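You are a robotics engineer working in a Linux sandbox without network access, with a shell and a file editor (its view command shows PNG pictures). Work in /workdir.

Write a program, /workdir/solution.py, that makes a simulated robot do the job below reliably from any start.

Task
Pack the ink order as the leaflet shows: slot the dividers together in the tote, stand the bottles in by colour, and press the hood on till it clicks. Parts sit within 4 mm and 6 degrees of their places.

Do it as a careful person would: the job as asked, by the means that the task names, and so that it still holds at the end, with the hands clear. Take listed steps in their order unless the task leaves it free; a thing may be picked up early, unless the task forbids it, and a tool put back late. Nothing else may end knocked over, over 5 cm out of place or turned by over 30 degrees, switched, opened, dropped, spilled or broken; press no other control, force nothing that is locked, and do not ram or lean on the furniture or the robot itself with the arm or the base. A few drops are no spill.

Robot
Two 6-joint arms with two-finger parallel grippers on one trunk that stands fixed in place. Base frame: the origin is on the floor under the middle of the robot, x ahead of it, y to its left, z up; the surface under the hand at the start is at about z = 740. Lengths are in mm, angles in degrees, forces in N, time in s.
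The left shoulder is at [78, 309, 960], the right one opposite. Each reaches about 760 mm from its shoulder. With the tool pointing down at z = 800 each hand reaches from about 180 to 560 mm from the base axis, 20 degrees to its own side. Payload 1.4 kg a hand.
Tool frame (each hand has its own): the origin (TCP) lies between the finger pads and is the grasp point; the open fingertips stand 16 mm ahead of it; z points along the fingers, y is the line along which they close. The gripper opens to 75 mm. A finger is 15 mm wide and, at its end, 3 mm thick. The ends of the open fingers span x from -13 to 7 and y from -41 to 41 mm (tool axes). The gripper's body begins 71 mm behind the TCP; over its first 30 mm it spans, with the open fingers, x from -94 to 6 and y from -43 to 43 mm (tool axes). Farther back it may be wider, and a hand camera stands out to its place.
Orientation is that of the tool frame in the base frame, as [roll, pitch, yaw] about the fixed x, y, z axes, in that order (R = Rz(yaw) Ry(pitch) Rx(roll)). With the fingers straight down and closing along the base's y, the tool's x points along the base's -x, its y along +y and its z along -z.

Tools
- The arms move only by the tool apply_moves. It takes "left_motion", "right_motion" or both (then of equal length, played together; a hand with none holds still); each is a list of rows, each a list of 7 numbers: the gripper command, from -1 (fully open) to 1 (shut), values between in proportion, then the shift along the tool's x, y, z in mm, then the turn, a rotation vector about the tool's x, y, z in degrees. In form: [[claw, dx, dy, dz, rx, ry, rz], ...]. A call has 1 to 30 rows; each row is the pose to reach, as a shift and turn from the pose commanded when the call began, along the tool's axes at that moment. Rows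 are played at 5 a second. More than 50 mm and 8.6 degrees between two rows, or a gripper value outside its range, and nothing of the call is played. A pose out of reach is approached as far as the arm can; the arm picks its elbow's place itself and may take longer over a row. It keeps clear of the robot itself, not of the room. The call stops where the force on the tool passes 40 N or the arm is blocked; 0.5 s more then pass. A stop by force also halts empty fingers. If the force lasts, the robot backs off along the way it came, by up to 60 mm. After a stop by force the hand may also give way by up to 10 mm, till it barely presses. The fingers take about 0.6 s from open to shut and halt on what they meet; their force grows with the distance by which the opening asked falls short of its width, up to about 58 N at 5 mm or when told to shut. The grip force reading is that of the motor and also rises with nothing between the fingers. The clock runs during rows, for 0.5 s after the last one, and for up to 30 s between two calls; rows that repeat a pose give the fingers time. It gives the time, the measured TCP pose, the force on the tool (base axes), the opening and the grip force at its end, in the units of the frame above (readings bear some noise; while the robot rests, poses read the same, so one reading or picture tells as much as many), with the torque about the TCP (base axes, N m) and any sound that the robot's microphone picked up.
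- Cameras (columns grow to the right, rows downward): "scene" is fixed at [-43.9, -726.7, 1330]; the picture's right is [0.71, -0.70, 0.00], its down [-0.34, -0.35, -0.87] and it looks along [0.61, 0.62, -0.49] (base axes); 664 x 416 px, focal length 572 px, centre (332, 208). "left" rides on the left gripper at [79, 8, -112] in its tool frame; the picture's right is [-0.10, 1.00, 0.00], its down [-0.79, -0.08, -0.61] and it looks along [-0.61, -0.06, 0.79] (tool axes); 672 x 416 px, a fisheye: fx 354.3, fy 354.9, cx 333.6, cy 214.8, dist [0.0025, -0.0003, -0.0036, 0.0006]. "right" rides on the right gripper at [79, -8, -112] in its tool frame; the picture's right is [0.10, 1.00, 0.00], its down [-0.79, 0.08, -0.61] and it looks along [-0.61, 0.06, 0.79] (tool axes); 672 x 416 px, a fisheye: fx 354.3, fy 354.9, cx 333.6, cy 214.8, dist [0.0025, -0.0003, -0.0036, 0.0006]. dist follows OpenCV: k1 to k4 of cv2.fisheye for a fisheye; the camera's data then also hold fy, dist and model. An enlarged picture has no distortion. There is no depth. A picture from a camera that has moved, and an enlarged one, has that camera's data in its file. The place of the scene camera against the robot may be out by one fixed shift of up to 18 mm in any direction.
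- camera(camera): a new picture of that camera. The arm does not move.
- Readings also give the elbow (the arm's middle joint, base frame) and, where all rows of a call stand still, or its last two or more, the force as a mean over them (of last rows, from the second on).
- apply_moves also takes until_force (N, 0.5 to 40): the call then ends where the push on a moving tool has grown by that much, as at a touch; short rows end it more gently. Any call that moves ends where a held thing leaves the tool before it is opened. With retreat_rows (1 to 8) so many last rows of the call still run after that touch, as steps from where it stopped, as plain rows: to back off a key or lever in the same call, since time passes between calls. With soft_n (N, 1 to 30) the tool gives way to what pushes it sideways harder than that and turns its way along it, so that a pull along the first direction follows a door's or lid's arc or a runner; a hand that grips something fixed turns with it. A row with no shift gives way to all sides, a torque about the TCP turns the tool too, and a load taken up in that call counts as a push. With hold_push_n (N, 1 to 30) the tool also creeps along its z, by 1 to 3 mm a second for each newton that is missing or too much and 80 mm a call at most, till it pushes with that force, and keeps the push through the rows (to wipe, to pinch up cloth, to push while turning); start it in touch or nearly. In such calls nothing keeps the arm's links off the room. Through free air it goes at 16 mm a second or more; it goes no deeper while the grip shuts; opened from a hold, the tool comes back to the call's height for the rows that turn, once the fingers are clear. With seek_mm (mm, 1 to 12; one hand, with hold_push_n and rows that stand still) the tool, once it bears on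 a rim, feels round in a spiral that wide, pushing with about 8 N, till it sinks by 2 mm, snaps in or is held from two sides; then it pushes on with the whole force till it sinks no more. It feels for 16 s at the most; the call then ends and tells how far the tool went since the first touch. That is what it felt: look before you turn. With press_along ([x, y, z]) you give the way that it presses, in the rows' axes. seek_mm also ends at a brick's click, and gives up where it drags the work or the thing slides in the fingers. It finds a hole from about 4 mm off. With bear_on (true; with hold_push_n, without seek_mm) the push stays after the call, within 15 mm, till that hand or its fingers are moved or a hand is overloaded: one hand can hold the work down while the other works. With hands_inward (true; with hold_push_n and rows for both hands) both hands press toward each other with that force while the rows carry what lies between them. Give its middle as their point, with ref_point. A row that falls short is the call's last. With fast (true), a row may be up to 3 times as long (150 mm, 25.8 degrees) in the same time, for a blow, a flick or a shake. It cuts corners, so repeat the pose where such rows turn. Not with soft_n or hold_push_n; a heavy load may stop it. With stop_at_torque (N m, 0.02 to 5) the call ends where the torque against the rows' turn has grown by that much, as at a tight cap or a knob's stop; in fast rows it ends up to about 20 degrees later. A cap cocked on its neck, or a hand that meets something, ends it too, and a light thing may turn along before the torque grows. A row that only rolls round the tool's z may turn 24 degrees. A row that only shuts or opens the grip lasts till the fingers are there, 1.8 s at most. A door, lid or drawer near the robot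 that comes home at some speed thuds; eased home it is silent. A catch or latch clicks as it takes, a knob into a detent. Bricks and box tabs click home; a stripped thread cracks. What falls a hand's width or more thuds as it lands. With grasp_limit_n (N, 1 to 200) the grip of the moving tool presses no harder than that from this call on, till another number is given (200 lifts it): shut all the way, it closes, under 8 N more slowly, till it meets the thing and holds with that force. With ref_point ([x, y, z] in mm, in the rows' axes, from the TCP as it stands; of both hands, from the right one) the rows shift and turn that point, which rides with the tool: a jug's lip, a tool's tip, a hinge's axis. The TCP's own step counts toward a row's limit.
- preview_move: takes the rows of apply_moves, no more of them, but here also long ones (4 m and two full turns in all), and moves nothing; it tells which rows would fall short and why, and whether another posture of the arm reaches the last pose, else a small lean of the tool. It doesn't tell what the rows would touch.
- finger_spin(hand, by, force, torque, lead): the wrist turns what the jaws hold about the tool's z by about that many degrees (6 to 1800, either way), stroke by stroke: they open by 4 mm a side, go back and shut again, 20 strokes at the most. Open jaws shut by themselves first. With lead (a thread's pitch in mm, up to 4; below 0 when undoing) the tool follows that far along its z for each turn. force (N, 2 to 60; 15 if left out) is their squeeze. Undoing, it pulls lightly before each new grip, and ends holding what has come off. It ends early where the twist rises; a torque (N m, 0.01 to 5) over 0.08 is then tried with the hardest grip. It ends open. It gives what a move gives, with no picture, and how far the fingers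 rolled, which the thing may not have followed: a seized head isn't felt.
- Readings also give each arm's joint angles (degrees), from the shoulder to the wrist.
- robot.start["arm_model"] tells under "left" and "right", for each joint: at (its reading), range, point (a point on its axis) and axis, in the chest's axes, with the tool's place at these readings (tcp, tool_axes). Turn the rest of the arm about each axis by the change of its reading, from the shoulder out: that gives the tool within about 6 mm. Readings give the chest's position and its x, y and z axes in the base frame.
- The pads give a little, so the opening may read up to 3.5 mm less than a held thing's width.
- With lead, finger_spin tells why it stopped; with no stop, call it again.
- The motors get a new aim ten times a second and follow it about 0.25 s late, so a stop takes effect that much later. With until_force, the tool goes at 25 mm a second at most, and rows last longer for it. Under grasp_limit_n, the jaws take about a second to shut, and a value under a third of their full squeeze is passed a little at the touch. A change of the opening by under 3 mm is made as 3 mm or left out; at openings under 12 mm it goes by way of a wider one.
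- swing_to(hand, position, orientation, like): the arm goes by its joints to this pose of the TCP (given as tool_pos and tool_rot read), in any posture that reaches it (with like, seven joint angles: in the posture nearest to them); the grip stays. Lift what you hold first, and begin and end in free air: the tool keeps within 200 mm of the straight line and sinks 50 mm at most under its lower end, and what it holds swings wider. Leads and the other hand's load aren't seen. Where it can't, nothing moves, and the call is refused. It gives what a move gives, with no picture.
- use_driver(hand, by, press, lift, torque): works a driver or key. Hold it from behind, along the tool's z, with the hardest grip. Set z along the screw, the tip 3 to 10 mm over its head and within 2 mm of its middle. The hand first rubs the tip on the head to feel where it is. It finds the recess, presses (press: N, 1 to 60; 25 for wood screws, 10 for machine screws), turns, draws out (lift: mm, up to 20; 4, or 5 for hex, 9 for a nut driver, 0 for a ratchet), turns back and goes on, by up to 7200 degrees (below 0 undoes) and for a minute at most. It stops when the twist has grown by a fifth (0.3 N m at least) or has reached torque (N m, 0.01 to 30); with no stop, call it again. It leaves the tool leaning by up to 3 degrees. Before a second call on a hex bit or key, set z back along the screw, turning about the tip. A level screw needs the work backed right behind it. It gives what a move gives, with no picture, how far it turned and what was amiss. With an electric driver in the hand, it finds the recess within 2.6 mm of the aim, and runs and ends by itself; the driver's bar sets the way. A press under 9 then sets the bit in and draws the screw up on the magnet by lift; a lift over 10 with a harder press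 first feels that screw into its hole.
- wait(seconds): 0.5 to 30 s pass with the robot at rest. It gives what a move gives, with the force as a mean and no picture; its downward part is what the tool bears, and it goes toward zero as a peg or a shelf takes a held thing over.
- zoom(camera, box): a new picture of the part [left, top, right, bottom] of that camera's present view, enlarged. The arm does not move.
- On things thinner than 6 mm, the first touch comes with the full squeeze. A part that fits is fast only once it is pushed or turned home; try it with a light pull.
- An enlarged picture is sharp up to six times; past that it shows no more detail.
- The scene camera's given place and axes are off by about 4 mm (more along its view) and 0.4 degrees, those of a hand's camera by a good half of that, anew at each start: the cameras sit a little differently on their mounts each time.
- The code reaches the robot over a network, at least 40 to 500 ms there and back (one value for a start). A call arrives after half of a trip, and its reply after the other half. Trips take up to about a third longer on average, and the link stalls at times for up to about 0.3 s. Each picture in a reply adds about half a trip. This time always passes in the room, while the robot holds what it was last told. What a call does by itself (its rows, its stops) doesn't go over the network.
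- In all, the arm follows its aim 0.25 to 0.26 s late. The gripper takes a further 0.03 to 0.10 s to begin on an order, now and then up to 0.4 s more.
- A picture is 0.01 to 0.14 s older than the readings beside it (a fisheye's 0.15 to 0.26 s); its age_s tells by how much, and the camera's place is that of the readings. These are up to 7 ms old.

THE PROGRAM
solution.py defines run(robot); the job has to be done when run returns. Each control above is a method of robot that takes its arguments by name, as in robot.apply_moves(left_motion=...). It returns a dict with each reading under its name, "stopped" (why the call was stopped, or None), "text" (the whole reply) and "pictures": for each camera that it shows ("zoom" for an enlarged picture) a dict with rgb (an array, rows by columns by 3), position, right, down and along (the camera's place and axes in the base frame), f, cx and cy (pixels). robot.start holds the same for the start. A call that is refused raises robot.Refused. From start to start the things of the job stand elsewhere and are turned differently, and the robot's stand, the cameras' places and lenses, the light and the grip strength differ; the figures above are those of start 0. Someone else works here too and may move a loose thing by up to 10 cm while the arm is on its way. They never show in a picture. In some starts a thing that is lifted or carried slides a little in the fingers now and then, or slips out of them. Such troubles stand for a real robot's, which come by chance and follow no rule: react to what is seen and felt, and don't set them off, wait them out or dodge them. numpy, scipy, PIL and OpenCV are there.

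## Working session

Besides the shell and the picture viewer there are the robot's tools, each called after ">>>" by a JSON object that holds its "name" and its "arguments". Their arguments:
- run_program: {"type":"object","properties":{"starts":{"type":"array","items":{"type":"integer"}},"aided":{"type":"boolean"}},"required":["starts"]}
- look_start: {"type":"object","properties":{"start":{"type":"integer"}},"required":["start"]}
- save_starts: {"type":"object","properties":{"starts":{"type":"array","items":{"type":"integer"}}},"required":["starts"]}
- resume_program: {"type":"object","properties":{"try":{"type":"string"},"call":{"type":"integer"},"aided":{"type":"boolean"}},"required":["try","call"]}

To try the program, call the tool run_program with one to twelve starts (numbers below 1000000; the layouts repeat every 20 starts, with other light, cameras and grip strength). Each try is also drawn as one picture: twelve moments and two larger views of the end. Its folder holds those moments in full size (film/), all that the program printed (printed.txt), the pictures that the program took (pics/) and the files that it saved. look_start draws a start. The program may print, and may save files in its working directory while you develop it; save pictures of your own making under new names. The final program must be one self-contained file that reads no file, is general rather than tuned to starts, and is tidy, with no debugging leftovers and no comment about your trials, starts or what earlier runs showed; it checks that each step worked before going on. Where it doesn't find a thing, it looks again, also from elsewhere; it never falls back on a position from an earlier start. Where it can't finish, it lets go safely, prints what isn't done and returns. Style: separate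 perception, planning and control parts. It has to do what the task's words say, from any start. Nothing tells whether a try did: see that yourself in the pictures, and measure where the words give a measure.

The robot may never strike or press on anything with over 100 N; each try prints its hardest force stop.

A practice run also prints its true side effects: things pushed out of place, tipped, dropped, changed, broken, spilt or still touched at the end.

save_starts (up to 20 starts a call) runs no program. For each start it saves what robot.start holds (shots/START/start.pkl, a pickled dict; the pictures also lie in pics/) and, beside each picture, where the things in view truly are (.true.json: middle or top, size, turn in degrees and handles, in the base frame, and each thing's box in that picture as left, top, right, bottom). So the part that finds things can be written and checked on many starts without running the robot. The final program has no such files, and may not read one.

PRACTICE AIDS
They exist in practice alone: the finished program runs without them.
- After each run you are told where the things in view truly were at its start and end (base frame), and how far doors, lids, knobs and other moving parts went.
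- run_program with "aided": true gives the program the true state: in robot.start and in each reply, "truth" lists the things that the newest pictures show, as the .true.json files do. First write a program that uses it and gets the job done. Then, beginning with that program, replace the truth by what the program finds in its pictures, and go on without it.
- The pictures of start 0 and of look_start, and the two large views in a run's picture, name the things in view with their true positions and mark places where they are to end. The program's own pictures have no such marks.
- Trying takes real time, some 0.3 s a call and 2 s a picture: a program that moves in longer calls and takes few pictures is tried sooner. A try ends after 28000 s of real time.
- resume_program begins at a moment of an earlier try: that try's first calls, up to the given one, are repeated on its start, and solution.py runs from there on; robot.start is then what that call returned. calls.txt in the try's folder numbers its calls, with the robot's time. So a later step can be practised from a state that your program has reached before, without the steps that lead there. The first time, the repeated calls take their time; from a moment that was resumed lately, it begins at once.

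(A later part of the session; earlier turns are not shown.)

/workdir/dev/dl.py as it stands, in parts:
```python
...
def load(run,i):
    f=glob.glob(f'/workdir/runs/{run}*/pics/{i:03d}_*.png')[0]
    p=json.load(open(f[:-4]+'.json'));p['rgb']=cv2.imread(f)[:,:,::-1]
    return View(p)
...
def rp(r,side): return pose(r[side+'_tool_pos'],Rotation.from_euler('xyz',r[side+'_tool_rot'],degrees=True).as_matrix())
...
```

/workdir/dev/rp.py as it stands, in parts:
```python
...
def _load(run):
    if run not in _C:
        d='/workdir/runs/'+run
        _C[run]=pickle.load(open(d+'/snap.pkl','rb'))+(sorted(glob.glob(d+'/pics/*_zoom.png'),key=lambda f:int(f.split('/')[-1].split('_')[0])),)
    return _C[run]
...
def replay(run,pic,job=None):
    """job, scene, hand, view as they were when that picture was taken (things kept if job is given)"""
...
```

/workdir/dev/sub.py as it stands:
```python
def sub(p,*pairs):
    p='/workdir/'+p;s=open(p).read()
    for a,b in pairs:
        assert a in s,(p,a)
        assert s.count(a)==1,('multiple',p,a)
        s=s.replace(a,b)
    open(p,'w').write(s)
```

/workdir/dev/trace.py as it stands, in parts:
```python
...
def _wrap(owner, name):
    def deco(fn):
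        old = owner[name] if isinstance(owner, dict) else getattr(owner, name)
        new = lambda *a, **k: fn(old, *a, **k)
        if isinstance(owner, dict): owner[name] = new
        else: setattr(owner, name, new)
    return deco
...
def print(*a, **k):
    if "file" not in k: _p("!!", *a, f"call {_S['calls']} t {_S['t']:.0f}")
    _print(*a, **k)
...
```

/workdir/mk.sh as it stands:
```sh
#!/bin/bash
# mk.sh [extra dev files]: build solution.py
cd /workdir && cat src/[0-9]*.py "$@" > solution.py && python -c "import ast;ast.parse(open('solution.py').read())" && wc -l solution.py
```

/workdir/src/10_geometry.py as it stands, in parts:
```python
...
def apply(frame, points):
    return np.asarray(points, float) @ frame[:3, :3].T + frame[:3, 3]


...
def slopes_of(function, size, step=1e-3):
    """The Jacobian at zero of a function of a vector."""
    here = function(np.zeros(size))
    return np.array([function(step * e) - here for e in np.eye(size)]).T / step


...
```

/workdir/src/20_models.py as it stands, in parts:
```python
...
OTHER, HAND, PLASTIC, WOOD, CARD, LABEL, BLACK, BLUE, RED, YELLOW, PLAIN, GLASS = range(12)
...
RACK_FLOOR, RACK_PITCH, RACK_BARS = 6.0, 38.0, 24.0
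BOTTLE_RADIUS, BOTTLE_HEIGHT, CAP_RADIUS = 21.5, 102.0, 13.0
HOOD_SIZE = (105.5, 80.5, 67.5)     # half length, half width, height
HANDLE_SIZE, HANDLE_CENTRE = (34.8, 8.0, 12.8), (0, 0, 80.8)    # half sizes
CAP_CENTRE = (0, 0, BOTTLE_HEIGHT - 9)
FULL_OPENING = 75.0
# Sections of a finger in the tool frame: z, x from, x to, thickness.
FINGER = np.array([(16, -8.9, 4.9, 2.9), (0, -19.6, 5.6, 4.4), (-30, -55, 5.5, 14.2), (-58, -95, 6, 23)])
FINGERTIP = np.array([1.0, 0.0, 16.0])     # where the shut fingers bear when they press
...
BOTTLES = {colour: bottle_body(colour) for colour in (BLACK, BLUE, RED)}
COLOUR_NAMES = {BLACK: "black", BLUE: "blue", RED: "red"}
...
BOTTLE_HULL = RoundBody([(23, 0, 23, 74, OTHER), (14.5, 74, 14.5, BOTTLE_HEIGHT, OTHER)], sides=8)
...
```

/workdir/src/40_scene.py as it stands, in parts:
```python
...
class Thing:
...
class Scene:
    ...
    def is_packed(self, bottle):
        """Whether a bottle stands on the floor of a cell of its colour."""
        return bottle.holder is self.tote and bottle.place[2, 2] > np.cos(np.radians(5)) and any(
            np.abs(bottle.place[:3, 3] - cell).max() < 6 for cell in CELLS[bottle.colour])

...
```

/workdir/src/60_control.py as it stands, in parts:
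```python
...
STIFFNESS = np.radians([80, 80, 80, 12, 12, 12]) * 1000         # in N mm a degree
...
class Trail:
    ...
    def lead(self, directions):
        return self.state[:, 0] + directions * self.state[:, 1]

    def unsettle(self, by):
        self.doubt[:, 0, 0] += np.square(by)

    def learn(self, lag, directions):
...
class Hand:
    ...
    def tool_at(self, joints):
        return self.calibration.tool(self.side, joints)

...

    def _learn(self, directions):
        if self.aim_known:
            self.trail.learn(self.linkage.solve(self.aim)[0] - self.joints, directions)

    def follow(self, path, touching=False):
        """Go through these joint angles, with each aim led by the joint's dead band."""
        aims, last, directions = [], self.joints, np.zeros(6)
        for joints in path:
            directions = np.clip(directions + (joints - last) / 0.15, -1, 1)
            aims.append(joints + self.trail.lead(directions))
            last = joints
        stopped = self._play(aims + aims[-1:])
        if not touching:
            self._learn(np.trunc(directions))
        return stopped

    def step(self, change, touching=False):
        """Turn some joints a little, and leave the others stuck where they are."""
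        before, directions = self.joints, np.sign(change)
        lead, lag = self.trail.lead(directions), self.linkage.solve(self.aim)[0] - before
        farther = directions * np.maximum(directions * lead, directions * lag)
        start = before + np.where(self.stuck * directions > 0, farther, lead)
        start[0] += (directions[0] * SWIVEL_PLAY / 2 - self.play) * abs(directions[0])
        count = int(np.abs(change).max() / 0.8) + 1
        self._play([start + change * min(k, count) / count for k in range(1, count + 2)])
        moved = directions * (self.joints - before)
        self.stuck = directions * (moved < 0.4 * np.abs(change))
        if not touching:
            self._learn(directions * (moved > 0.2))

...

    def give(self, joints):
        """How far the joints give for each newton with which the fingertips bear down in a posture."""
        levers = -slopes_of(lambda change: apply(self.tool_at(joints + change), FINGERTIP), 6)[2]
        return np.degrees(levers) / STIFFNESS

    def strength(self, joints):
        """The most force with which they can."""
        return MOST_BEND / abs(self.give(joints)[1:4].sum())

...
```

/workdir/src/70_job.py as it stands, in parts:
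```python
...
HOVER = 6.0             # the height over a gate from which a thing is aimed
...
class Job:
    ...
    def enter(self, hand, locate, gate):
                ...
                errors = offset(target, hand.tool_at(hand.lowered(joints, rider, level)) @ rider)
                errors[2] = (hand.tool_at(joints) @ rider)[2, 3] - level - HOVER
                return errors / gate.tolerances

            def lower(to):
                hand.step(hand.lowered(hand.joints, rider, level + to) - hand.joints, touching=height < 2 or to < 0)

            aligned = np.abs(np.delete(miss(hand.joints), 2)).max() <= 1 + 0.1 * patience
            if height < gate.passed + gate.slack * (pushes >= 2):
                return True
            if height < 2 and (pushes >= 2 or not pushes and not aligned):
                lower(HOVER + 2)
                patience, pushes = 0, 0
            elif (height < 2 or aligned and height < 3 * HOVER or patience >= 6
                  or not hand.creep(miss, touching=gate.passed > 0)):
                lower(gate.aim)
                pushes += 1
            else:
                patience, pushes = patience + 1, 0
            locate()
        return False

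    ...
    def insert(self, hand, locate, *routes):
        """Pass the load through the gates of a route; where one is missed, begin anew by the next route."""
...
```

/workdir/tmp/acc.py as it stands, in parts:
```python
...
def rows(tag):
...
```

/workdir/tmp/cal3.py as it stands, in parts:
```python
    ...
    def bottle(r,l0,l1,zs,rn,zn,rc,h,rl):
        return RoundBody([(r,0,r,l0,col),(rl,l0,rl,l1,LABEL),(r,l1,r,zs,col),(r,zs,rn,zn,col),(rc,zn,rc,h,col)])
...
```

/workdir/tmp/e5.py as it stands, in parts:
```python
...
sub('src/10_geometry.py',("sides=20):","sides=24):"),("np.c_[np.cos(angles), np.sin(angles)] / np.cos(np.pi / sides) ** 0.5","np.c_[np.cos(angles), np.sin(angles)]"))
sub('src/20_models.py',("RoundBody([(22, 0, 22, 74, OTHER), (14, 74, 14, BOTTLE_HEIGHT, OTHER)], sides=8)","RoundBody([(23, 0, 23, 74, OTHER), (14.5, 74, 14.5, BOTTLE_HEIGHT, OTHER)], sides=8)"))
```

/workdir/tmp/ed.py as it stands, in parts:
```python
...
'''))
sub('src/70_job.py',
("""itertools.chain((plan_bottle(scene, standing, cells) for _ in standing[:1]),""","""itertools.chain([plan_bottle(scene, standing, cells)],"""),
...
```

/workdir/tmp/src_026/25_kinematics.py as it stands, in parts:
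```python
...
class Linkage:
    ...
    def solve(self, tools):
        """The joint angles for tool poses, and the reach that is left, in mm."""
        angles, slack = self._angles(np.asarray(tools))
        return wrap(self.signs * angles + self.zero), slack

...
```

```bash
cd /workdir && cat src/40_scene.py; cat tmp/land.py tmp/land2.py tmp/sag.py dev/trace.py
```

```text
# =============================================================================
# Perception, part 2: where the hands and the things truly are.
# =============================================================================

PLAY = np.array([1.5, 1.5, 1.0, 0.5, 0.5, 0.5])     # how far a fit of the tote's contents may mislead
IN_FINGERS = [0.3, 1.5, 2.0, 1.0, 1.5, 0.1]         # how far a bottle may shift and turn about the grip
IN_CELL = [2.5, 2.5, 0.1, 0.1, 0.1, 0.1]            # and in its cell
OFF_CENTRE = 2.7                                    # how far from its cell's middle it may be left


class Failure(Exception):
    """A step that could not be done."""


class Calibration:
    """A Kalman filter over the errors of both arms' readings, with the tote as its landmark.

    An arm has an offset in each joint and one of the tool; the tote has x, y and yaw.
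    """

    def __init__(self, linkages):
        self.linkages = linkages
        self.slices = {"left": slice(0, 12), "right": slice(12, 24)}
        self.state = np.r_[np.zeros(24), 540.0, -30.0, 0.0]
        self.doubt = np.diag(np.r_[np.tile([1, 3, 4, 4, 2, 3.5, 3, 3, 3, 0.5, 0.5, 0.5], 2), 45, 60, 6] ** 2)
        self.last = {side: linkage.at for side, linkage in linkages.items()}
        for side, y in (("left", 150), ("right", -150)):
            joints = linkages[side].solve(pose([480, y, 850], tool_rotation(0, 20)))[0]
            slopes = slopes_of(lambda change: self.tool(side, joints, change)[:3, 3], 27)
            self._update(slopes, np.zeros(3), np.eye(3) * 6.0 ** 2)

    def tool(self, side, joints, change=0):
        errors = (self.state + change)[self.slices[side]]
        return nudge(self.linkages[side].forward(joints + errors[:6])[0], errors[6:])

    def tote(self, change=0):
        x, y, yaw = (self.state + change)[24:]
        return upright([x, y, TABLE], yaw)

    def joints(self, side, tools):
        """The readings at which the tool truly has these poses, and the room left to the limits."""
        linkage, errors = self.linkages[side], self.state[self.slices[side]]
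        joints, slack = linkage.solve(np.asarray(tools) @ inverse(nudge(np.eye(4), errors[6:])))
        return joints - errors[:6], np.minimum(slack, linkage.room(joints - errors[:6]))

    def drift(self, side, joints):
        """The errors change a little with the posture, and the joints have some play."""
        moved = np.abs(joints - self.last[side])
        play = np.minimum(moved, [0.2, 0.1, 0.1, 0.1, 0.1, 0.1]) + 0.012 * moved + 0.02
        shift = 0.3 + 0.02 * np.linalg.norm(moved)
        index = np.arange(27)[self.slices[side]]
        self.doubt[index, index] += np.r_[play, [shift] * 3, [shift / 6] * 3] ** 2
        self.last[side] = joints

    def expect(self, side, joints, mount, place=np.eye(4), on_tote=True):
        """The pose in the camera's frame of a place on the tote or in the room, and its slopes by the state."""
        def seen(change=0):
            where = self.tote(change) @ place if on_tote else place
            return inverse(self.tool(side, joints, change) @ mount) @ where

        self.drift(side, joints)
        expected = seen()
        return expected, slopes_of(lambda change: offset(expected, seen(change)), 27)

    def learn(self, side, joints, mount, fit):
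        """Take in a fit of the tote."""
        noise = fit.doubt + np.diag([0.15, 0.15, 0.15, 0.05, 0.05, 0.05]) ** 2
        before, doubt = self.state.copy(), self.doubt.copy()
        for _ in range(3):
            self.doubt = doubt.copy()
            expected, slopes = self.expect(side, joints, mount)
            surprise = offset(expected, fit.frame) + slopes @ (self.state - before)
            self.state = before.copy()
            self._update(slopes, surprise, noise)

    def _update(self, slopes, surprise, noise):
        gain = self.doubt @ slopes.T @ np.linalg.inv(slopes @ self.doubt @ slopes.T + noise)
        self.state = self.state + gain @ surprise
        self.doubt = self.doubt - gain @ slopes @ self.doubt
        self.doubt = (self.doubt + self.doubt.T) / 2


@dataclass(eq=False)
class Thing:
    name: str
    body: Body                  # its shape in pictures
    hull: Body                  # its shape as an obstacle
    place: np.ndarray           # its pose in its holder's frame
    holder: object = None       # a hand, the tote, the rack, or None for the table
    width: float = 0.0          # where it is gripped
    colour: int = OTHER
    sightings: int = 0          # how often a look over the table has found it
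    corrections: int = 0        # how often it has been taken up again to centre it

    @property
    def frame(self):
        return self.place if self.holder is None else self.holder.frame @ self.place

    @property
    def middle(self):
        return apply(self.frame, self.body.middle)

    def move_to(self, frame, holder=None):
        self.holder = holder
        self.place = frame if holder is None else inverse(holder.frame) @ frame


def new_bottle(colour, place, holder=None):
    return Thing(f"{COLOUR_NAMES[colour]} bottle", BOTTLES[colour], BOTTLE_HULL, place, holder, 2 * CAP_RADIUS, colour)


def nearest_cell(place):
    return min(ALL_CELLS, key=lambda cell: np.linalg.norm(cell - place[:3, 3]))


def is_lying(frame):
    return frame[2, 2] < 0.7


def end_for_end(frame):
    """A lying bottle turned round about its label."""
    return frame @ pose([0, 0, 74], turn([180, 0, 0]))


class Tote:
    name, body, hull, holder, colour = "tote", TOTE, TOTE_HULL, None, OTHER

    def __init__(self, calibration):
        self.calibration = calibration

    @property
    def frame(self):
        return self.calibration.tote()


class Scene:
    """What is known of the things, and how pictures bring it up to date."""

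    def __init__(self, calibration, hands):
        self.calibration, self.hands = calibration, hands
        self.tote = Tote(calibration)
        self.things = [self.tote]
        self.misses = []            # the tool's poses for the grasps that failed
        self.rack = Thing("rack", RACK, RACK_HULL, np.eye(4))
        self.hood = Thing("hood", HOOD, HOOD, np.eye(4), width=2 * HANDLE_SIZE[1])
        self.dividers = [Thing("long divider" if length == LONG else "short divider", DIVIDERS[length],
                               DIVIDERS[length], place, self.rack, 3.0)
                         for length, place in zip(RACK_LENGTHS, RACK_PLACES)]

    def add(self, *things):
        self.things += [thing for thing in things if thing not in self.things]

    def forget(self, *things):
        self.things = [thing for thing in self.things if thing not in things]

    def bottles(self, colours=BOTTLES):
        return [thing for thing in self.things if thing.colour in colours]

    def bottle_in(self, cell):
        return next((bottle for bottle in self.bottles() if bottle.holder is self.tote
                     and np.linalg.norm(bottle.place[:2, 3] - cell[:2]) < PITCH / 2), None)

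    def missing_colours(self):
        return [colour for colour, cells in CELLS.items() if len(self.bottles([colour])) < len(cells)]

    def all_found(self):
        """Whether there is a bottle for each cell, with those that lie seen more than once."""
        return (all(len(self.bottles([colour])) == len(cells) for colour, cells in CELLS.items())
                and all(bottle.sightings > 1 for bottle in self.bottles() if is_lying(bottle.frame)))

    def is_packed(self, bottle):
        """Whether a bottle stands on the floor of a cell of its colour."""
        return bottle.holder is self.tote and bottle.place[2, 2] > np.cos(np.radians(5)) and any(
            np.abs(bottle.place[:3, 3] - cell).max() < 6 for cell in CELLS[bottle.colour])

    def is_off_centre(self, bottle):
        """Whether a packed bottle stands too far from the middle of its cell; each correction allows a little more."""
        return self.is_packed(bottle) and (np.linalg.norm((bottle.place[:3, 3] - nearest_cell(bottle.place))[:2])
                                           > OFF_CENTRE + 0.35 * bottle.corrections)

    def hiding(self, hand, *apart):
        """The bodies that may hide something from a hand's camera, in the camera's frame."""
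        to_camera = inverse(hand.camera)
        placed = [(hand_body(other.opening, 3 if other is hand else 4), to_camera @ other.frame)
                  for other in self.hands.values()]
        return placed + [(thing.body, to_camera @ thing.frame) for thing in self.things if thing not in apart]

    @staticmethod
    def with_parts(thing, parts):
        return Group([(thing.body, np.eye(4))] + [(part.body, part.place) for part in parts])

    def spread(self, hand, frame, own, on_tote):
        """The doubt about a thing's pose in a hand's picture: its own, and that about the hand."""
        place = inverse(self.tote.frame) @ frame if on_tote else frame
        slopes = self.calibration.expect(hand.side, hand.joints, hand.mount, place, on_tote)[1]
        return np.diag(np.square(own)) + slopes @ self.calibration.doubt @ slopes.T

    @staticmethod
    def fix_on_fingers(hand, view):
        """Correct the camera's place on a hand by where its picture shows the open fingers."""
        stated, body = inverse(hand.stated_mount), fingertips_body()
        fits = [fit_body(view, body, stated, np.diag([2, 2, 1.2, 0.1, 0.1, 0.1]) ** 2, reach=4.0, spacing=2.0,
                         start=nudge(stated, [x, y, 0, 0, 0, 0]))
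                for x, y in itertools.product((-2.5, 0, 2.5), (-3, 0, 3))]
        hand.mount = inverse(max(fits, key=lambda fit: fit.support).frame)

    def fix_on_tote(self, hand, view, least=0.3, loose=None):
        """Correct a hand's readings by where its picture shows the tote.  Tells whether it does.

        What stands in the tote helps to find it, but has some play, so its own edges have the last word.
        """
        parts = [thing for thing in self.things if thing.holder is self.tote and thing not in (self.hood, loose)]
        others = self.hiding(hand, self.tote, *parts)
        whole = Group([(TOTE, np.eye(4)), (NEST, np.eye(4)), *((part.body, part.place) for part in parts)])
        rough = find_body(view, whole, inverse(hand.camera) @ self.tote.frame,
                          self.spread(hand, self.tote.frame, [2, 2, 2, 0.6, 0.6, 0.6], True), others, max(least, 0.4))
        if rough.support < least or rough.points < 50:
            return False
        others += [(body, rough.frame @ place) for body, place in whole.parts[1:]]
        fit = fit_body(view, TOTE, rough.frame, rough.doubt + np.diag(PLAY) ** 2, others, 4.0)
        self.calibration.learn(hand.side, hand.joints, hand.mount, fit)
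        return True

    def measure(self, hand, view, thing, own, least=0.4, guesses=None, tries=4, body=None):
        """Update a thing's pose from a hand's picture; own is the doubt about each guess at it.

        Tells how well the picture supports it, or 0 where that is too little.
        """
        parts = [divider for divider in self.dividers if divider.holder is thing]
        body = body or self.with_parts(thing, parts)
        others, marker = self.hiding(hand, thing, *parts), HANDLE if thing is self.hood else None
        fit = max((find_body(view, body, inverse(hand.camera) @ guess,
                             self.spread(hand, guess, own, thing.holder is self.tote), others,
                             tries=tries, marker=marker) for guess in guesses or [thing.frame]),
                  key=lambda found: found.worth)
        if fit.support < least or fit.points < 15:
            return 0.0
        thing.move_to(hand.camera @ fit.frame, thing.holder)
        return fit.support

    def measure_held(self, hand, view):
        """A held bottle may slide and swing in the fingers; its distance, which shows poorly, stays as gripped."""
        bottle, spread = hand.load, spread_about(inverse(hand.gripped)[:3, 3], IN_FINGERS)
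        guesses = [inverse(hand.mount) @ hand.gripped @ pose(-slide * UP) for slide in (0, 5, 10)]
        fit = max((find_body(view, bottle.body, guess, spread, self.hiding(hand, bottle), tries=1)
                   for guess in guesses), key=lambda found: found.worth)
        if fit.support >= 0.25 and fit.points >= 15:
            bottle.place = hand.mount @ fit.frame
        if fit.support >= 0.5 and fit.points >= 15:
            hand.gripped = hand.gripped @ pose(offset(hand.gripped, bottle.place)[2] * UP)

    def measure_packed(self, hand, view, bottle):
        """Update where in its cell a bottle stands, from a picture in which the tote has been found."""
        centred = upright(nearest_cell(bottle.place), yaw_of(bottle.place))
        return self.measure(hand, view, bottle, IN_CELL, 0.2, [self.tote.frame @ centred], tries=1)

    def find_rack(self, hand, view):
        """The rack with the dividers that are in it, to the left of the tote."""
        beside = self.tote.frame @ pose([-10, 250, 0])
        for shift, own in (((0, 0), (35, 20)), ((-60, 40), (40, 40)), ((40, 60), (40, 40))):
            if self.measure(hand, view, self.rack, [*own, 1, 0.3, 0.3, 8], 0.48, [shifted(beside, [*shift, 0])]):
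                self.add(self.rack, *(divider for divider in self.dividers if divider.holder is self.rack))
                return True
        return False

    def find_hood(self, hand, view):
        """The hood on the table, by its yellow handle."""
        count, _, stats, middles = cv2.connectedComponentsWithStats(
            (likeness(view.rgb, YELLOW) > 0.5).astype(np.uint8))
        for blob in sorted(range(1, count), key=lambda index: -stats[index, cv2.CC_STAT_AREA])[:3]:
            spot = on_level(hand.camera, view.rays(middles[blob]), TABLE + HANDLE_CENTRE[2])
            if stats[blob, cv2.CC_STAT_AREA] < 150 or not 200 < spot[0] < 850:
                continue
            guesses = [upright([*spot[:2], TABLE], yaw) for yaw in range(-90, 90, 30)]
            if self.measure(hand, view, self.hood, [6, 6, 1, 0.3, 0.3, 10], 0.42, guesses, tries=2):
                self.add(self.hood)
                return True
        return False

    def find_bottles(self, hand, view, toppled=False):
        """Bring the bottles on the table up to date: add the new ones and forget those that are gone."""
        unseen = [bottle for bottle in self.bottles() if bottle.holder is None]
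        taken = [(thing.hull, thing.frame) for thing in self.things if thing not in unseen]
        for colour, guess in bottle_guesses(view, hand.camera, toppled):
            middle = apply(guess, BOTTLE_HULL.middle)
            core = apply(guess, [(0, 0, z) for z in (20, 45, 70)])
            marks, share = (BOTTLE_FLANKS, 0.65) if is_lying(guess) else (BOTTLE_TOP, 0.6)
            if (any(body.clearance(apply(inverse(frame), core)).min() < 14 for body, frame in taken)
                    or self.in_view(hand, view, apply(guess, marks), *unseen)[1].mean() < share):
< truncated lines 292-348 >
...6)) for s in (-1, 1)]
        plain = [(20, 0, 37), (0, 0, 122), *[(0, s * y, z) for y, z in ((34, 60), (23, 98)) for s in (-1, 1)]]
        patterns.append((frame, apply(frame, coloured), apply(frame, plain)))
    scores = {colour: [] for colour in BOTTLES}
    for _, *parts in patterns:
        parts = [[view.project(apply(inverse(camera), grid + point)) for point in part] for part in parts]
        for colour in BOTTLES:
            inside, beside = (np.mean([view.likeness_at(pixels, colour, 1.0) for pixels in part], 0) for part in parts)
            scores[colour].append(cv2.GaussianBlur(inside - 0.45 * beside, (0, 0), 0.7) * (inside > 0.6))
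    for kind in (slice(0, 1), slice(1, None))[:1 + toppled]:
        found = []
        for colour, maps in scores.items():
            score, which = np.max(maps[kind], 0), np.argmax(maps[kind], 0)
            peaks = (score > 0) & (score == cv2.dilate(score, np.ones((7, 7))))
            found += [(merit, colour, shifted(patterns[kind][index][0], spot))
                      for merit, index, spot in zip(score[peaks], which[peaks], grid[peaks])]
        yield from (item[1:] for item in sorted(found, key=lambda item: -item[0])[:60])


def on_level(camera, rays, height):
    """Where rays from a camera meet a level plane."""
    rays = rays @ camera[:3, :3].T
    return camera[:3, 3] + rays * (height - camera[2, 3]) / np.minimum(rays[..., 2:], -1e-3)
import re,glob,numpy as np,pickle
np.set_printoptions(precision=2,suppress=True,linewidth=200)
def vec(s): return np.array([float(x) for x in s.split()])
R=[]
for d in sorted(glob.glob('runs/03[2346]_start*')):
    L=open(d+'/log.txt').read().splitlines()
    i=0
    for i,l in enumerate(L):
        if not l.startswith('== set_bottle'): continue
        gates=[];side=None;steps=[]
        for m in L[i+1:i+200]:
            if m.startswith('==') or m.startswith('!!'): break
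            g=re.match(r'  gate\[0 0 0\] land\[([^\]]*)\]',m)
            if g: gates.append(vec(g.group(1)))
            g=re.match(r'    play (\w+) .* b(\d+) ',m)
            if g and side is None: side=g.group(1);bend=int(g.group(2))
            g=re.match(r'   step want\[([^\]]*)\] got\[([^\]]*)\]',m)
            if g: steps.append((vec(g.group(1)),vec(g.group(2))))
            g=re.match(r'  stands (\w+) (\d+) \[([^\]]*)\] \[([^\]]*)\]',m)
            if g:
                cell=vec(g.group(3));e=vec(g.group(4))[:2]
                s=int(d.split('start')[1])%20
                tote=np.array([584,-60]) if s==19 else np.array([534,{13:-110,14:40}.get(s,-60 if s in(3,4,6,11,12) else -10)])
                out=tote+cell-[78,309 if side=='left' else -309];r=np.linalg.norm(out);out=out/r
                if len(gates)>=2: R.append(dict(d=d[5:],side=side,cor=int(g.group(2)),cell=cell,e=e,rad=e@out,tan=np.cross(out,e),pre=gates[-2],post=gates[-1],r=r,bend=bend,step=steps[-1],col=g.group(1)))
                break
pickle.dump(R,open('tmp/land.pkl','wb'))
print(len(R))
for name,sel in (('first',lambda r:r['cor']==0),('corr',lambda r:r['cor']>0),('left',lambda r:r['side']=='left'),('near',lambda r:r['cell'][0]<0),('mid',lambda r:r['cell'][0]==0),('far',lambda r:r['cell'][0]>0)):
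    S=[r for r in R if sel(r)]
    A=np.array([[r['rad'],r['tan'],*r['pre'][:3],*r['post'][:3]] for r in S])
    print(name,len(S),'rad tan pre post mean',A.mean(0),'sd',A.std(0),'>2.7: %.2f'%np.mean(np.hypot(A[:,0],A[:,1])>2.7))
A=np.array([[r['rad'],r['tan'],*r['pre'][:3],*r['post'][:5]] for r in R])
print(np.corrcoef(A.T)[:2])
print('last step want/got',np.mean([r['step'][0] for r in R],0),np.mean([r['step'][1] for r in R],0),np.std([r['step'][1]-r['step'][0] for r in R],0))
import collections
by=collections.defaultdict(list)
for r in R:
    if r['side']=='right': by[r['d']].append([r['rad'],r['tan'],r['rad']-r['post'][0]])
M=np.array([np.mean(v,0) for v in by.values()]);print('per start mean sd',M.mean(0),M.std(0),'within',np.mean([np.std(v,0) for v in by.values()],0))
import numpy as np,pickle
np.set_printoptions(precision=2,suppress=True,linewidth=200)
R=pickle.load(open('tmp/land.pkl','rb'))
low=lambda r: np.abs(np.delete(r['step'][0],1)).max()==0
for name,sel in (('first lower',lambda r:r['cor']==0 and low(r)),('first creep',lambda r:r['cor']==0 and not low(r)),('corr lower',lambda r:r['cor']>0 and low(r)),('corr creep',lambda r:r['cor']>0 and not low(r))):
    S=[r for r in R if sel(r)]
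    A=np.array([[r['rad'],r['tan'],*r['pre'][:3],*r['post'][:3],r['pre'][4],r['post'][4]] for r in S])
    print(name,len(S),'rad tan pre post pitch mean',A.mean(0),'sd',A.std(0),'>2.7: %.2f'%np.mean(np.hypot(A[:,0],A[:,1])>2.7))
    print('    want',np.mean([r['step'][0] for r in S],0),'got',np.mean([r['step'][1] for r in S],0),'sd',np.std([r['step'][1]-r['step'][0] for r in S],0))
S=[r for r in R if r['cor']>0]
for r in S[:60]: print(r['d'],r['side'][0],r['col'],r['cor'],r['cell'],'b',r['bend'],'rad %.1f'%r['rad'],r['pre'][[0,2,4]],r['post'][[0,2,4]],r['step'][0][1:4],r['step'][1][1:4])
import sys;sys.path.insert(0,'/workdir/dev')
from rp import *
import rp
np.set_printoptions(precision=2,suppress=True,linewidth=200)
res=[]
for d in sorted(glob.glob('runs/036_start*')):
    run=d[5:];ev=pickle.load(open(d+'/ev.pkl','rb'))
    job,sc,hand,view=replay(run,max(rp._load(run)[0]))
    for side in ('right',):
        h=sc.hands[side];rows={j:[] for j in (1,2,3)}
        for e in ev:
            if e[0]!='play' or e[1]!=side or e[8] or len(e[4])<5: continue
            _,_,t,before,aims,joints,_,F,_,load=e
            if load and 'bottle' not in load: continue
            if abs(F[2])>5: continue
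            lag=aims[-1]-joints
            lever=-np.degrees(slopes_of(lambda c: h.tool_at(joints+c)[:3,3],6)[2])/STIFFNESS
            last=aims[-1]-aims[max(0,len(aims)-6)]
            for j in rows:
                if abs(last[j])>2: rows[j].append([1,np.sign(last[j]),lever[j],lever[j]*bool(load),lag[j]])
        out=[]
        for j in rows:
            A=np.array(rows[j]);c=np.linalg.lstsq(A[:,:4],A[:,4],rcond=None)[0];out.append(np.r_[c,np.std(A[:,:4]@c-A[:,4])])
        print(run,side,*out);res.append(out)
print(np.mean(res,0));print(np.std(res,0))


# ---------------- development layer ----------------
import time as _time, traceback as _tb, pickle as _pk
np.set_printoptions(precision=1, suppress=True, linewidth=200)
_S = dict(view=None, n=0, pic=0, t=0, truth=None, calls=0)
_LOG = open("log.txt", "w")
def _p(*a):
    print(*a, file=_LOG, flush=True)
def _f(v, d=1):
    return "[" + " ".join(f"{x:.{d}f}" for x in np.ravel(v)) + "]"
def _pz(T):
    return _f(np.r_[T[:3, 3], turn_of(T)])
def _overlay(view, placed, tag):
    im = view.rgb[:, :, ::-1]
    if _S.get("oview") is not view:
        _S["oview"], _S["oim"] = view, np.clip(255 * (im / np.percentile(im, 98)) ** 0.8, 0, 255).astype(np.uint8).copy()
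        cv2.putText(_S["oim"], str(_S["pic"]), (3, 18), 0, .6, (0, 255, 255), 1, cv2.LINE_AA)
    im = _S["oim"]
    e = EdgeSet(view, placed, 0, 1.5, 4.0); sup = e.support(e.moved(placed[0][1]))
    for p, q in zip(e.pixels, sup):
        cv2.circle(im, tuple(int(round(x)) for x in p * 8), 9, (0, 255, 0) if q > .25 else (0, 0, 255), -1, cv2.LINE_AA, 3)
    cv2.imwrite(f"o{_S['pic']:03d}.jpg", im, [cv2.IMWRITE_JPEG_QUALITY, 88])
def _wrap(owner, name):
    def deco(fn):
        old = owner[name] if isinstance(owner, dict) else getattr(owner, name)
        new = lambda *a, **k: fn(old, *a, **k)
        if isinstance(owner, dict): owner[name] = new
        else: setattr(owner, name, new)
    return deco
_EV = []
_NAMES = {id(HOOD): "hood", id(HANDLE): "handle", **{id(b): "div" for b in DIVIDERS.values()}, **{id(b): "bottle" for b in BOTTLES.values()}}
@_wrap(globals(), "find_body")
def _(old, view, body, expected, spread, others=(), *a, **k):
    t = _time.process_time(); fit = old(view, body, expected, spread, others, *a, **k)
    _p(f"      fit {_NAMES.get(id(body), 'tote' if body.radius > 150 else 'rack')} s{fit.support:.2f} n{fit.points} d{_f(offset(expected, fit.frame))} {_time.process_time() - t:.1f}s")
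    _overlay(view, [(body, fit.frame), *others], "")
    return fit
@_wrap(Hand, "look")
def _(old, self, *a, **k):
    view = old(self, *a, **k); _S["pic"] += 1; _S["calls"] += 1
    _EV.append(("look", self.side, _S["t"], self.joints))
    _p(f"    look {self.side} pic{_S['pic']} f{view.focal[0]:.0f}")
    return view
@_wrap(Hand, "_take")
def _(old, self, reply):
    old(self, reply); _S["t"] = reply.get("t", 0); _S["calls"] += reply is not _S.get('last'); _S['last'] = reply
@_wrap(Hand, "_play")
def _(old, self, aims, **k):
    before = self.joints; stopped = old(self, aims, **k)
    _EV.append(("play", self.side, _S["t"], before, np.array(aims), self.joints, self.reply[self.side + "_joint angles"], self.force, stopped, self.load and self.load.name))
    snd = [l for l in self.reply["text"].split("\n") if any(w in l.lower() for w in ("sound", "heard", "reach", "click", "thud"))]
    _p(f"    play {self.side} c{_S['calls']} t{_S['t']:.0f} n{len(aims)} dq{_f(self.joints - before, 2)} lag{_f(aims[-1] - self.joints, 2)} b{self.joints[2] - self.linkage.zero[2]:.0f} z{self.frame[2, 3] - TABLE:.1f} F{_f(self.force, 0)} w{self.opening:.1f}", stopped or "", *snd)
    return stopped
@_wrap(Hand, "step")
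def _(old, self, change, *a, **k):
    before = self.joints; r = old(self, change, *a, **k)
    _EV.append(("step", self.side, change, self.joints - before, a, k, self.joints[2] - self.linkage.zero[2], self.load and self.load.name))
    _p(f"   step want{_f(change, 2)} got{_f(self.joints - before, 2)}")
    return r
@_wrap(Job, "enter")
def _(old, self, hand, locate, gate):
    def show():
        t = self.tote.frame @ gate.goal @ pose(gate.key); rider = hand.load.place @ pose(gate.key)
        e = offset(t, hand.tool_at(hand.lowered(hand.joints, rider, t[2, 3])) @ rider); e[2] = (hand.frame @ rider)[2, 3] - t[2, 3]
        _p(f"  gate{_f(gate.key, 0)} land{_f(e)}")
    def loc():
        r = locate(); show(); return r
    show(); r = old(self, hand, loc, gate); _p("  enter", r)
    return r
@_wrap(Job, "feel_through")
def _(old, self, hand, locate, gate):
    r = old(self, hand, locate, gate); _p("  feel", r, _f(offset(self.tote.frame @ gate.goal @ pose(gate.key), hand.load.frame @ pose(gate.key)))); return r
@_wrap(Job, "seated")
def _(old, self, frame, seat):
    r = old(self, frame, seat); _p("  seated", r, _f(offset(self.tote.frame @ seat, frame))); return r
@_wrap(Hand, "push")
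def _(old, self, joints, force):
    r = old(self, joints, force); _p(f"  push {force} tip{_f(apply(inverse(self.calibration.tote()) @ self.frame, FINGERTIP))} F{_f(self.force)} dq{_f(self.joints - joints)}"); return r
@_wrap(Job, "watch")
def _(old, self, watcher, thing, *a, **k):
    r = old(self, watcher, thing, *a, **k)
    if thing is self.scene.hood: _p("  hood", _f(offset(self.tote.frame @ HOOD_SEAT, thing.frame)), "in hand", _pz(thing.place))
    return r
@_wrap(Job, "steer")
def _(old, self, hand, locate, goal, *a, **k):
    r = old(self, hand, locate, goal, *a, **k)
    _p(f"  steer {r} left{_f(offset(hand.frame, goal()))}")
    return r
def _plan(r):
    return f"{r.thing.name} {r.hand.side} g{r.grip[0, 3]:.0f} lean{angle_between(r.grip[:3, 2], -UP):.0f} cost{r.cost:.0f} from{_f(r.source[:2, 3], 0)} to{_f(r.goal[:3, 3], 0)} tilt{angle_between(r.goal[:3, 2], UP):.0f}" if r.hand else "none"
@_wrap(globals(), "plan_divider")
def _(old, *a, **k):
    r = old(*a, **k); _p(" plan", _plan(r)); return r
@_wrap(globals(), "plan_bottle")
def _(old, *a, **k):
    r = old(*a, **k); _p(" plan", _plan(r)); return r
for _n in ("plan_raising", "plan_clearing", "plan_hood", "plan_centring"):
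    @_wrap(globals(), _n)
    def _(old, *a, **k):
        r = old(*a, **k); _p(" plan", old.__name__, _plan(r)); return r
@_wrap(Scene, "find_packed")
def _(old, self, *a, **k):
    r = old(self, *a, **k); _p("  packed", *[b.name[:3] + _f(b.place[:3, 3] - min(CELLS[b.colour], key=lambda c: np.linalg.norm(c - b.place[:3, 3]))) for b in self.bottles() if b.holder is self.tote]); return r
_print = print
def print(*a, **k):
    if "file" not in k: _p("!!", *a, f"call {_S['calls']} t {_S['t']:.0f}")
    _print(*a, **k)
@_wrap(Scene, "find_bottles")
def _(old, self, *a, **k):
    r = old(self, *a, **k); _p("  bottles", *[b.name[:3] + "~" * int(is_lying(b.frame)) + _f(b.middle[:2], 0) for b in self.bottles() if b.holder is None], len(self.bottles())); return r
def _step(name):
    @_wrap(Job, name)
    def _(old, self, *a, **k):
        a0 = a; a = [x.thing if isinstance(x, Transfer) else x for x in a]
        _p(f"== {name}", *[getattr(x, "name", x) for x in a if isinstance(x, (int, str, Thing))], f"call {_S['calls']} t {_S['t']:.0f}")
        r = old(self, *a0, **k)
        for x in a:
            if isinstance(x, Thing): _p(f"== {name} done: {x.name} in tote frame", _pz(inverse(self.tote.frame) @ x.frame), "base", _f(x.frame[:3, 3]))
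        return r
for _n in ("survey", "take_divider", "set_divider", "take_bottle", "set_bottle", "set_down", "bear_down", "press_hood", "inspect_cells", "survey_bottles", "let_go", "right_up", "take_hood", "set_hood"):
    _step(_n)
_run = run
def run(robot):
    try:
        _run(robot)
    except Exception:
        _p(_tb.format_exc()); print(_tb.format_exc()[-600:])
    _pk.dump(_EV, open("ev.pkl", "wb"))
    print("calls", _S["calls"], "t", _S["t"], "cpu", round(_time.process_time()))
_SNAP = {}
def _snap(sc):
    c = sc.calibration
    def kind(h): return None if h is None else "tote" if h is sc.tote else "rack" if h is sc.rack else h.side
    return dict(state=c.state.copy(), doubt=c.doubt.copy(), last=dict(c.last),
        hands={k: dict(read=h.read, joints=h.joints, mount=h.mount, opening=h.opening) for k, h in sc.hands.items()},
        things=[(t.name, t.colour, t.place, kind(t.holder), sc.dividers.index(t) if t in sc.dividers else None) for t in sc.things if t is not sc.tote])
@_wrap(Scene, "__init__")
def _(old, self, *a):
    old(self, *a); _S["scene"] = self
@_wrap(Hand, "look")
def _(old, self, *a, **k):
    v = old(self, *a, **k); _SNAP[_S["pic"]] = (self.side, _snap(_S["scene"])); return v
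_run2 = run
def run(robot):
    _run2(robot)
    _pk.dump((_SNAP, {k: v for k, v in robot.start.items() if k != "pictures"}, {k: {a: (b[:1, :1] * 0 + np.zeros_like(b) if a == "rgb" else b) for a, b in v.items()} for k, v in robot.start["pictures"].items()}), open("snap.pkl", "wb"))
_TRUTH = {}
@_wrap(Hand, "_call")
def _(old, self, control, **k):
    r = old(self, control, **k)
    if r.get("truth"): _TRUTH[_S["pic"] + ("zoom" in r["pictures"]), "zoom" in r["pictures"]] = r["truth"]
    return r
@_wrap(Job, "set_bottle")
def _(old, self, hand):
    b = hand.load; r = old(self, hand); _p("  stands", b.name[:3], b.corrections, _f(nearest_cell(b.place)[:2], 0), _f(b.place[:3, 3] - nearest_cell(b.place))); return r
_run3 = run
def run(robot):
    _run3(robot)
    if _TRUTH: _pk.dump(_TRUTH, open("truth.pkl", "wb"))
```

```bash
cd /workdir && cp -r src src_036 && cat > tmp/e1.py <<'EOF'
import sys; sys.path.insert(0,'dev')
from sub import sub
sub('src/40_scene.py',
 ("""    colour: int = OTHER
    sightings""","""    colour: int = OTHER
    weight: float = 0.0
    sightings"""),
 ("""    return Thing(f"{COLOUR_NAMES[colour]} bottle", BOTTLES[colour], BOTTLE_HULL, place, holder, 2 * CAP_RADIUS, colour)""",
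  """    return Thing(f"{COLOUR_NAMES[colour]} bottle", BOTTLES[colour], BOTTLE_HULL, place, holder, 2 * CAP_RADIUS, colour,
                 BOTTLE_WEIGHT)"""))
sub('src/20_models.py',
 ("""BOTTLE_RADIUS, BOTTLE_HEIGHT, CAP_RADIUS = 21.5, 102.0, 13.0""","""BOTTLE_RADIUS, BOTTLE_HEIGHT, CAP_RADIUS, BOTTLE_WEIGHT = 21.5, 102.0, 13.0, 1.2"""))
sub('src/60_control.py',
 ("""    def _learn(self, directions):
        if self.aim_known:
            self.trail.learn(self.linkage.solve(self.aim)[0] - self.joints, directions)
""","""    def _droop(self, joints):
        \"\"\"How far the joints give under the load's weight.\"\"\"
        return self.load.weight * self.give(joints, (0, 0, 0)) if self.load else 0

    def _lead(self, joints, directions):
        return self.trail.lead(directions) - self._droop(joints)

    def _learn(self, directions):
        if self.aim_known:
            self.trail.learn(self.linkage.solve(self.aim)[0] - self.joints + self._droop(self.joints), directions)
"""),
 ("aims.append(joints + self.trail.lead(directions))","aims.append(joints + self._lead(joints, directions))"),
 ("lead, lag = self.trail.lead(directions), self","lead, lag = self._lead(before, directions), self"),
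 ('''    def give(self, joints):
        """How far the joints give for each newton with which the fingertips bear down in a posture."""
        levers = -slopes_of(lambda change: apply(self.tool_at(joints + change), FINGERTIP), 6)[2]''',
  '''    def give(self, joints, point=FINGERTIP):
        """How far the joints give in a posture for each newton with which a point of the tool bears down."""
        levers = -slopes_of(lambda change: apply(self.tool_at(joints + change), point), 6)[2]'''),
 ('''"""The most force with which they can."""''','''"""The most force with which the fingertips can bear down."""'''))
sub('src/70_job.py',
 ("""            if height < gate.passed + gate.slack * (pushes >= 2):
                return True
            if height < 2 and (pushes >= 2 or not pushes and not aligned):
                lower(HOVER + 2)
                patience, pushes = 0, 0
""","""            if height < gate.passed + gate.slack * (pushes >= 2) and (pushes or aligned or height < -2):
                return True
            if height < 2 and (pushes >= 2 or not pushes and not aligned):
                lower(HOVER + 2)
                patience, pushes = 0 if pushes else patience + 1, 0
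"""))
EOF
python tmp/e1.py && grep -n "unsettle" src/*.py && sed -n 1,40p dev/inject.py && sed -n 288,350p src/40_scene.py
```

```text
src/60_control.py:31:    def unsettle(self, by):
src/60_control.py:35:        self.unsettle(0.04)
src/70_job.py:97:        hand.trail.unsettle(0.25)
src/70_job.py:103:        hand.trail.unsettle(0.25)

# ---- dev: let loads fall during the first lift or the next carry ----
_INJ = dict(rng=None, left=4, when=None, hood=1)
@_wrap(Job, "grasp")
def _(old, self, plan):
    r = old(self, plan)
    rng = _INJ["rng"] = _INJ["rng"] or np.random.default_rng(int(abs(plan.hand.robot.start["left_tool_pos"][0] * 977 + plan.hand.robot.start["right_wrist_force"][0] * 1e4)) % 100000)
    _INJ["when"] = None
    if plan.thing.colour in BOTTLES and _INJ["left"] and rng.random() < 0.28 and plan.hand.frame[2, 3] < 2000:
        in_tote = np.all(np.abs((inverse(self.tote.frame) @ plan.thing.frame)[:2, 3]) < 110)
        _INJ["when"] = None if in_tote else 0 if rng.random() < 0.88 else 1
    if plan.thing is self.scene.hood and _INJ["hood"] and rng.random() < 0.5:
        _INJ["when"], _INJ["hood"] = int(rng.random() < 0.3), 0; _INJ["left"] += 1
    return r
@_wrap(Hand, "_call")
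def _(old, self, control, **k):
    key = f"{self.side}_motion"
    if key in k and self.load is not None and _INJ["when"] is not None:
        if _INJ["when"] == 0:
            rows = [list(r) for r in k[key]]; n = len(rows)
            i = int(_INJ["rng"].integers(1, max(2, min(n - 2, 12))))
            for r in rows[i:i + 3]: r[0] = 1 - 2 * (self.load.width + 12) / FULL_OPENING
            _INJ["when"] = None; _INJ["left"] -= 1
            _p("!! inject", self.load.name, "row", i, "of", n)
            old(self, control, **{key: rows})
            return old(self, control, **{key: [[1, 0, 0, 0, 0, 0, 0]] * 4})
        _INJ["when"] -= 1
    return old(self, control, **k)
        for colour, guess in bottle_guesses(view, hand.camera, toppled):
            middle = apply(guess, BOTTLE_HULL.middle)
            core = apply(guess, [(0, 0, z) for z in (20, 45, 70)])
            marks, share = (BOTTLE_FLANKS, 0.65) if is_lying(guess) else (BOTTLE_TOP, 0.6)
            if (any(body.clearance(apply(inverse(frame), core)).min() < 14 for body, frame in taken)
                    or self.in_view(hand, view, apply(guess, marks), *unseen)[1].mean() < share):
                continue
            known = [old for old in unseen if np.linalg.norm(middle - old.middle) < 38]
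            bottle = next((old for old in known if old.colour == colour), None) or new_bottle(colour, guess)
            own, guesses = (([1, 8, 6, 8, 0.3, 0.1], [guess, end_for_end(guess)]) if is_lying(guess)
                            else ([6, 6, 1, 0.3, 0.3, 0.1], [guess]))
            if self.measure(hand, view, bottle, own, 0.5, guesses, tries=0):
                bottle.sightings += 1
                taken.append((bottle.hull, bottle.frame))
                unseen = [old for old in unseen if old not in known]
                self.forget(*known)
                self.add(bottle)
        self.forget(*[bottle for bottle in unseen if self.colour_share(hand, view, bottle) < 0.35])

    def find_packed(self, hand, view):
        """Bring the bottles in the tote up to date; one that is missing may have fallen into a free cell."""
        def merit(bottle):
            return self.measure_packed(hand, view, bottle) + np.nan_to_num(self.colour_share(hand, view, bottle)) / 2

        for bottle in filter(None, map(self.bottle_in, ALL_CELLS)):
            if self.colour_share(hand, view, bottle) < 0.3:
                self.forget(bottle)
            else:
                self.measure_packed(hand, view, bottle)
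        for colour in self.missing_colours():
            guesses = [new_bottle(colour, pose(cell), self.tote) for cell in ALL_CELLS if not self.bottle_in(cell)]
            merits = [merit(guess) for guess in guesses]
            if max(merits, default=0) > (0.82 if colour == BLACK else 0.5):     # an empty cell is dark, too
                self.add(guesses[np.argmax(merits)])

    def in_view(self, hand, view, points, *apart):
        """The points' pixels, and which of the points the picture shows."""
        seen = apply(inverse(hand.camera), points)
        pixels = view.project(seen)
        free = trace(self.hiding(hand, *apart), unit(seen))[0] > np.linalg.norm(seen, axis=1)
        return pixels, free & view.contains(pixels, 5) & (seen[:, 2] > 0)

    def colour_share(self, hand, view, bottle):
        """How much of a bottle's top has its colour in a picture; not a number if that is hidden."""
        pixels, shown = self.in_view(hand, view, apply(bottle.frame, BOTTLE_TOP), bottle)
        return view.likeness_at(pixels[None, shown], bottle.colour, 1.5).mean() if shown.mean() > 0.45 else np.nan


def bottle_guesses(view, camera, toppled):
    """The poses on the table where the colours are those of a bottle, as (colour, pose), standing ones first."""
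    across = np.arange(-540, 540, 4) + np.copysign(140, camera[1, 3])
    grid = np.stack(np.meshgrid(np.arange(200, 800, 4), across, TABLE), -1)[:, :, 0]
    facing = np.arctan2(camera[1, 3] - grid[..., 1], camera[0, 3] - grid[..., 0])

    def ring(radius, height, angles):
        return [np.stack([radius * np.cos(a), radius * np.sin(a), height + 0 * a], -1)
                for a in facing + np.radians(angles)[:, None, None]]

    patterns = [(np.eye(4), [*BOTTLE_TOP, *ring(BOTTLE_RADIUS, 55, [-45, 0, 45])],
                 ring(BOTTLE_RADIUS, 44, [-45, 0, 45]) + ring(CAP_RADIUS + 4, BOTTLE_HEIGHT, [130, 180, 230]))]
    for heading in range(0, 360, 15) if toppled else ():
        frame = lying([0, 0, BOTTLE_RADIUS], heading)
        coloured = [(5, s * y, z) for y, z in ((12, 8), (14, 62), (8, 78), (7, 96)) for s in (-1, 1)]
```

```bash
cd /workdir && export OMP_NUM_THREADS=1 && ./mk.sh dev/trace.py && cat > tmp/sag2.py <<'EOF'
import sys;sys.path.insert(0,'/workdir/dev')
from rp import *
import rp
np.set_printoptions(precision=2,suppress=True,linewidth=200)
res=[]
for d in sorted(glob.glob('runs/036_start*')):
    run=d[5:];ev=pickle.load(open(d+'/ev.pkl','rb'))
    job,sc,hand,view=replay(run,max(rp._load(run)[0]))
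    for side in ('left',):
        h=sc.hands[side];rows={j:[] for j in (1,2,3)}
        for e in ev:
            if e[0]!='play' or e[1]!=side or e[8] or len(e[4])<4: continue
            _,_,t,before,aims,joints,_,F,_,load=e
            if load and 'bottle' in load: continue
            if abs(F[2])>5: continue
            lag=aims[-1]-joints
            lever=-np.degrees(slopes_of(lambda c: h.tool_at(joints+c)[:3,3],6)[2])/STIFFNESS
            last=aims[-1]-aims[max(0,len(aims)-6)]
            for j in rows:
                if abs(last[j])>2: rows[j].append([1,np.sign(last[j]),lever[j]*(load=='hood'),lever[j]*bool(load and 'div' in load),lag[j]])
        out=[]
        for j in rows:
            A=np.array(rows[j]);c=np.linalg.lstsq(A[:,:4],A[:,4],rcond=None)[0];out.append(np.r_[c,np.sum(A[:,2]!=0)])
        print(run,side,*out);res.append(out)
print(np.median(res,0));print(np.std(res,0))
EOF
python tmp/sag2.py; python tmp/sag.py | tail -6
```

```text
2506 solution.py
036_start204 left [-0.22  0.8  -1.19  0.35  4.  ] [ 0.13  0.43 -3.52 -0.58  4.  ] [-0.15  0.45 -1.89  0.39  4.  ]
036_start209 left [-0.24  0.84 -0.58  0.21  4.  ] [ 0.07  0.64 -1.79  0.76  4.  ] [-0.16  0.69 -1.96 -0.62  3.  ]
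036_start212 left [ 0.    0.83 -1.62  0.49  4.  ] [-0.3   0.71 -1.94  0.38  4.  ] [ 0.12  0.49 -2.22 -0.14  3.  ]
036_start213 left [-0.13  0.9  -0.8  -0.09  4.  ] [-0.05  0.59 -2.77  1.14  4.  ] [-0.03  0.49 -2.38 -0.15  4.  ]
036_start214 left [-0.16  0.79 -1.4   0.55  4.  ] [-0.04  0.5  -3.46 -0.55  4.  ] [ 0.05  0.58 -2.2   0.09  4.  ]
036_start215 left [-0.17  0.8  -1.16  0.62  4.  ] [ 0.04  0.49 -4.08 -0.61  4.  ] [-0.05  0.5  -1.92 -0.07  4.  ]
036_start216 left [-0.04  0.84 -1.75  0.08  4.  ] [-0.    0.43 -3.23 -0.77  4.  ] [-0.05  0.52 -2.08 -0.36  4.  ]
036_start217 left [-0.06  0.93 -1.39  0.26  4.  ] [-0.01  0.45 -3.53 -0.89  4.  ] [-0.2   0.48 -2.33 -0.16  4.  ]
036_start218 left [-0.19  0.84 -1.39  0.52  4.  ] [ 0.2   0.53 -1.4  -0.33  4.  ] [-0.3   0.62 -3.03 -0.15  4.  ]
036_start219 left [-0.11  0.78 -1.1   0.43  4.  ] [-0.13  0.46 -2.56  0.23  4.  ] [-0.16  0.59 -2.42 -0.1   5.  ]
036_start233 left [-0.11  0.77 -1.21  0.69  4.  ] [ 0.01  0.65 -2.25 -0.9   4.  ] [ 0.07  0.65 -2.74 -0.19  4.  ]
036_start239 left [-0.07  0.81 -0.93  0.81  4.  ] [-0.09  0.54 -3.65 -1.13  4.  ] [ 0.    0.73 -2.64 -0.12  5.  ]
[[-0.12  0.82 -1.2   0.46  4.  ]
 [-0.    0.52 -3.   -0.57  4.  ]
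 [-0.05  0.55 -2.27 -0.15  4.  ]]
[[0.07 0.05 0.32 0.25 0.  ]
 [0.12 0.09 0.82 0.69 0.  ]
 [0.12 0.09 0.34 0.23 0.58]]
[[ 0.43  0.85 -1.39 -0.65  0.44]
 [-0.19  0.56  0.28 -1.35  0.41]
 [-0.25  0.59  0.39 -1.21  0.61]]
[[1.49 0.27 4.84 0.18 0.61]
 [0.49 0.06 2.04 0.46 0.09]
 [0.87 0.32 1.68 0.22 0.94]]
```

```bash
cd /workdir && cat > tmp/e2.py <<'EOF'
import sys; sys.path.insert(0,'dev')
from sub import sub
sub('src/20_models.py',
 ("""BOTTLE_RADIUS, BOTTLE_HEIGHT, CAP_RADIUS, BOTTLE_WEIGHT = 21.5, 102.0, 13.0, 1.2""","""BOTTLE_RADIUS, BOTTLE_HEIGHT, CAP_RADIUS = 21.5, 102.0, 13.0"""),
 ("""FULL_OPENING = 75.0
""","""BOTTLE_WEIGHT, HOOD_WEIGHT = 1.15, 2.0
FULL_OPENING = 75.0
"""))
sub('src/40_scene.py',
 ("width=2 * HANDLE_SIZE[1])","width=2 * HANDLE_SIZE[1], weight=HOOD_WEIGHT)"))
s=open('src/70_job.py').read().replace("unsettle(0.25)","unsettle(0.15)");open('src/70_job.py','w').write(s)
EOF
python tmp/e2.py && cat > dev/force.py <<'EOF'

# ---- dev: one forced correction per bottle ----
@_wrap(Scene, "is_off_centre")
def _(old, self, bottle):
    return old(self, bottle) or self.is_packed(bottle) and bottle.corrections == 0 and bottle.colour != BLACK
EOF
./mk.sh dev/trace.py dev/force.py
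```

```text
2512 solution.py
```

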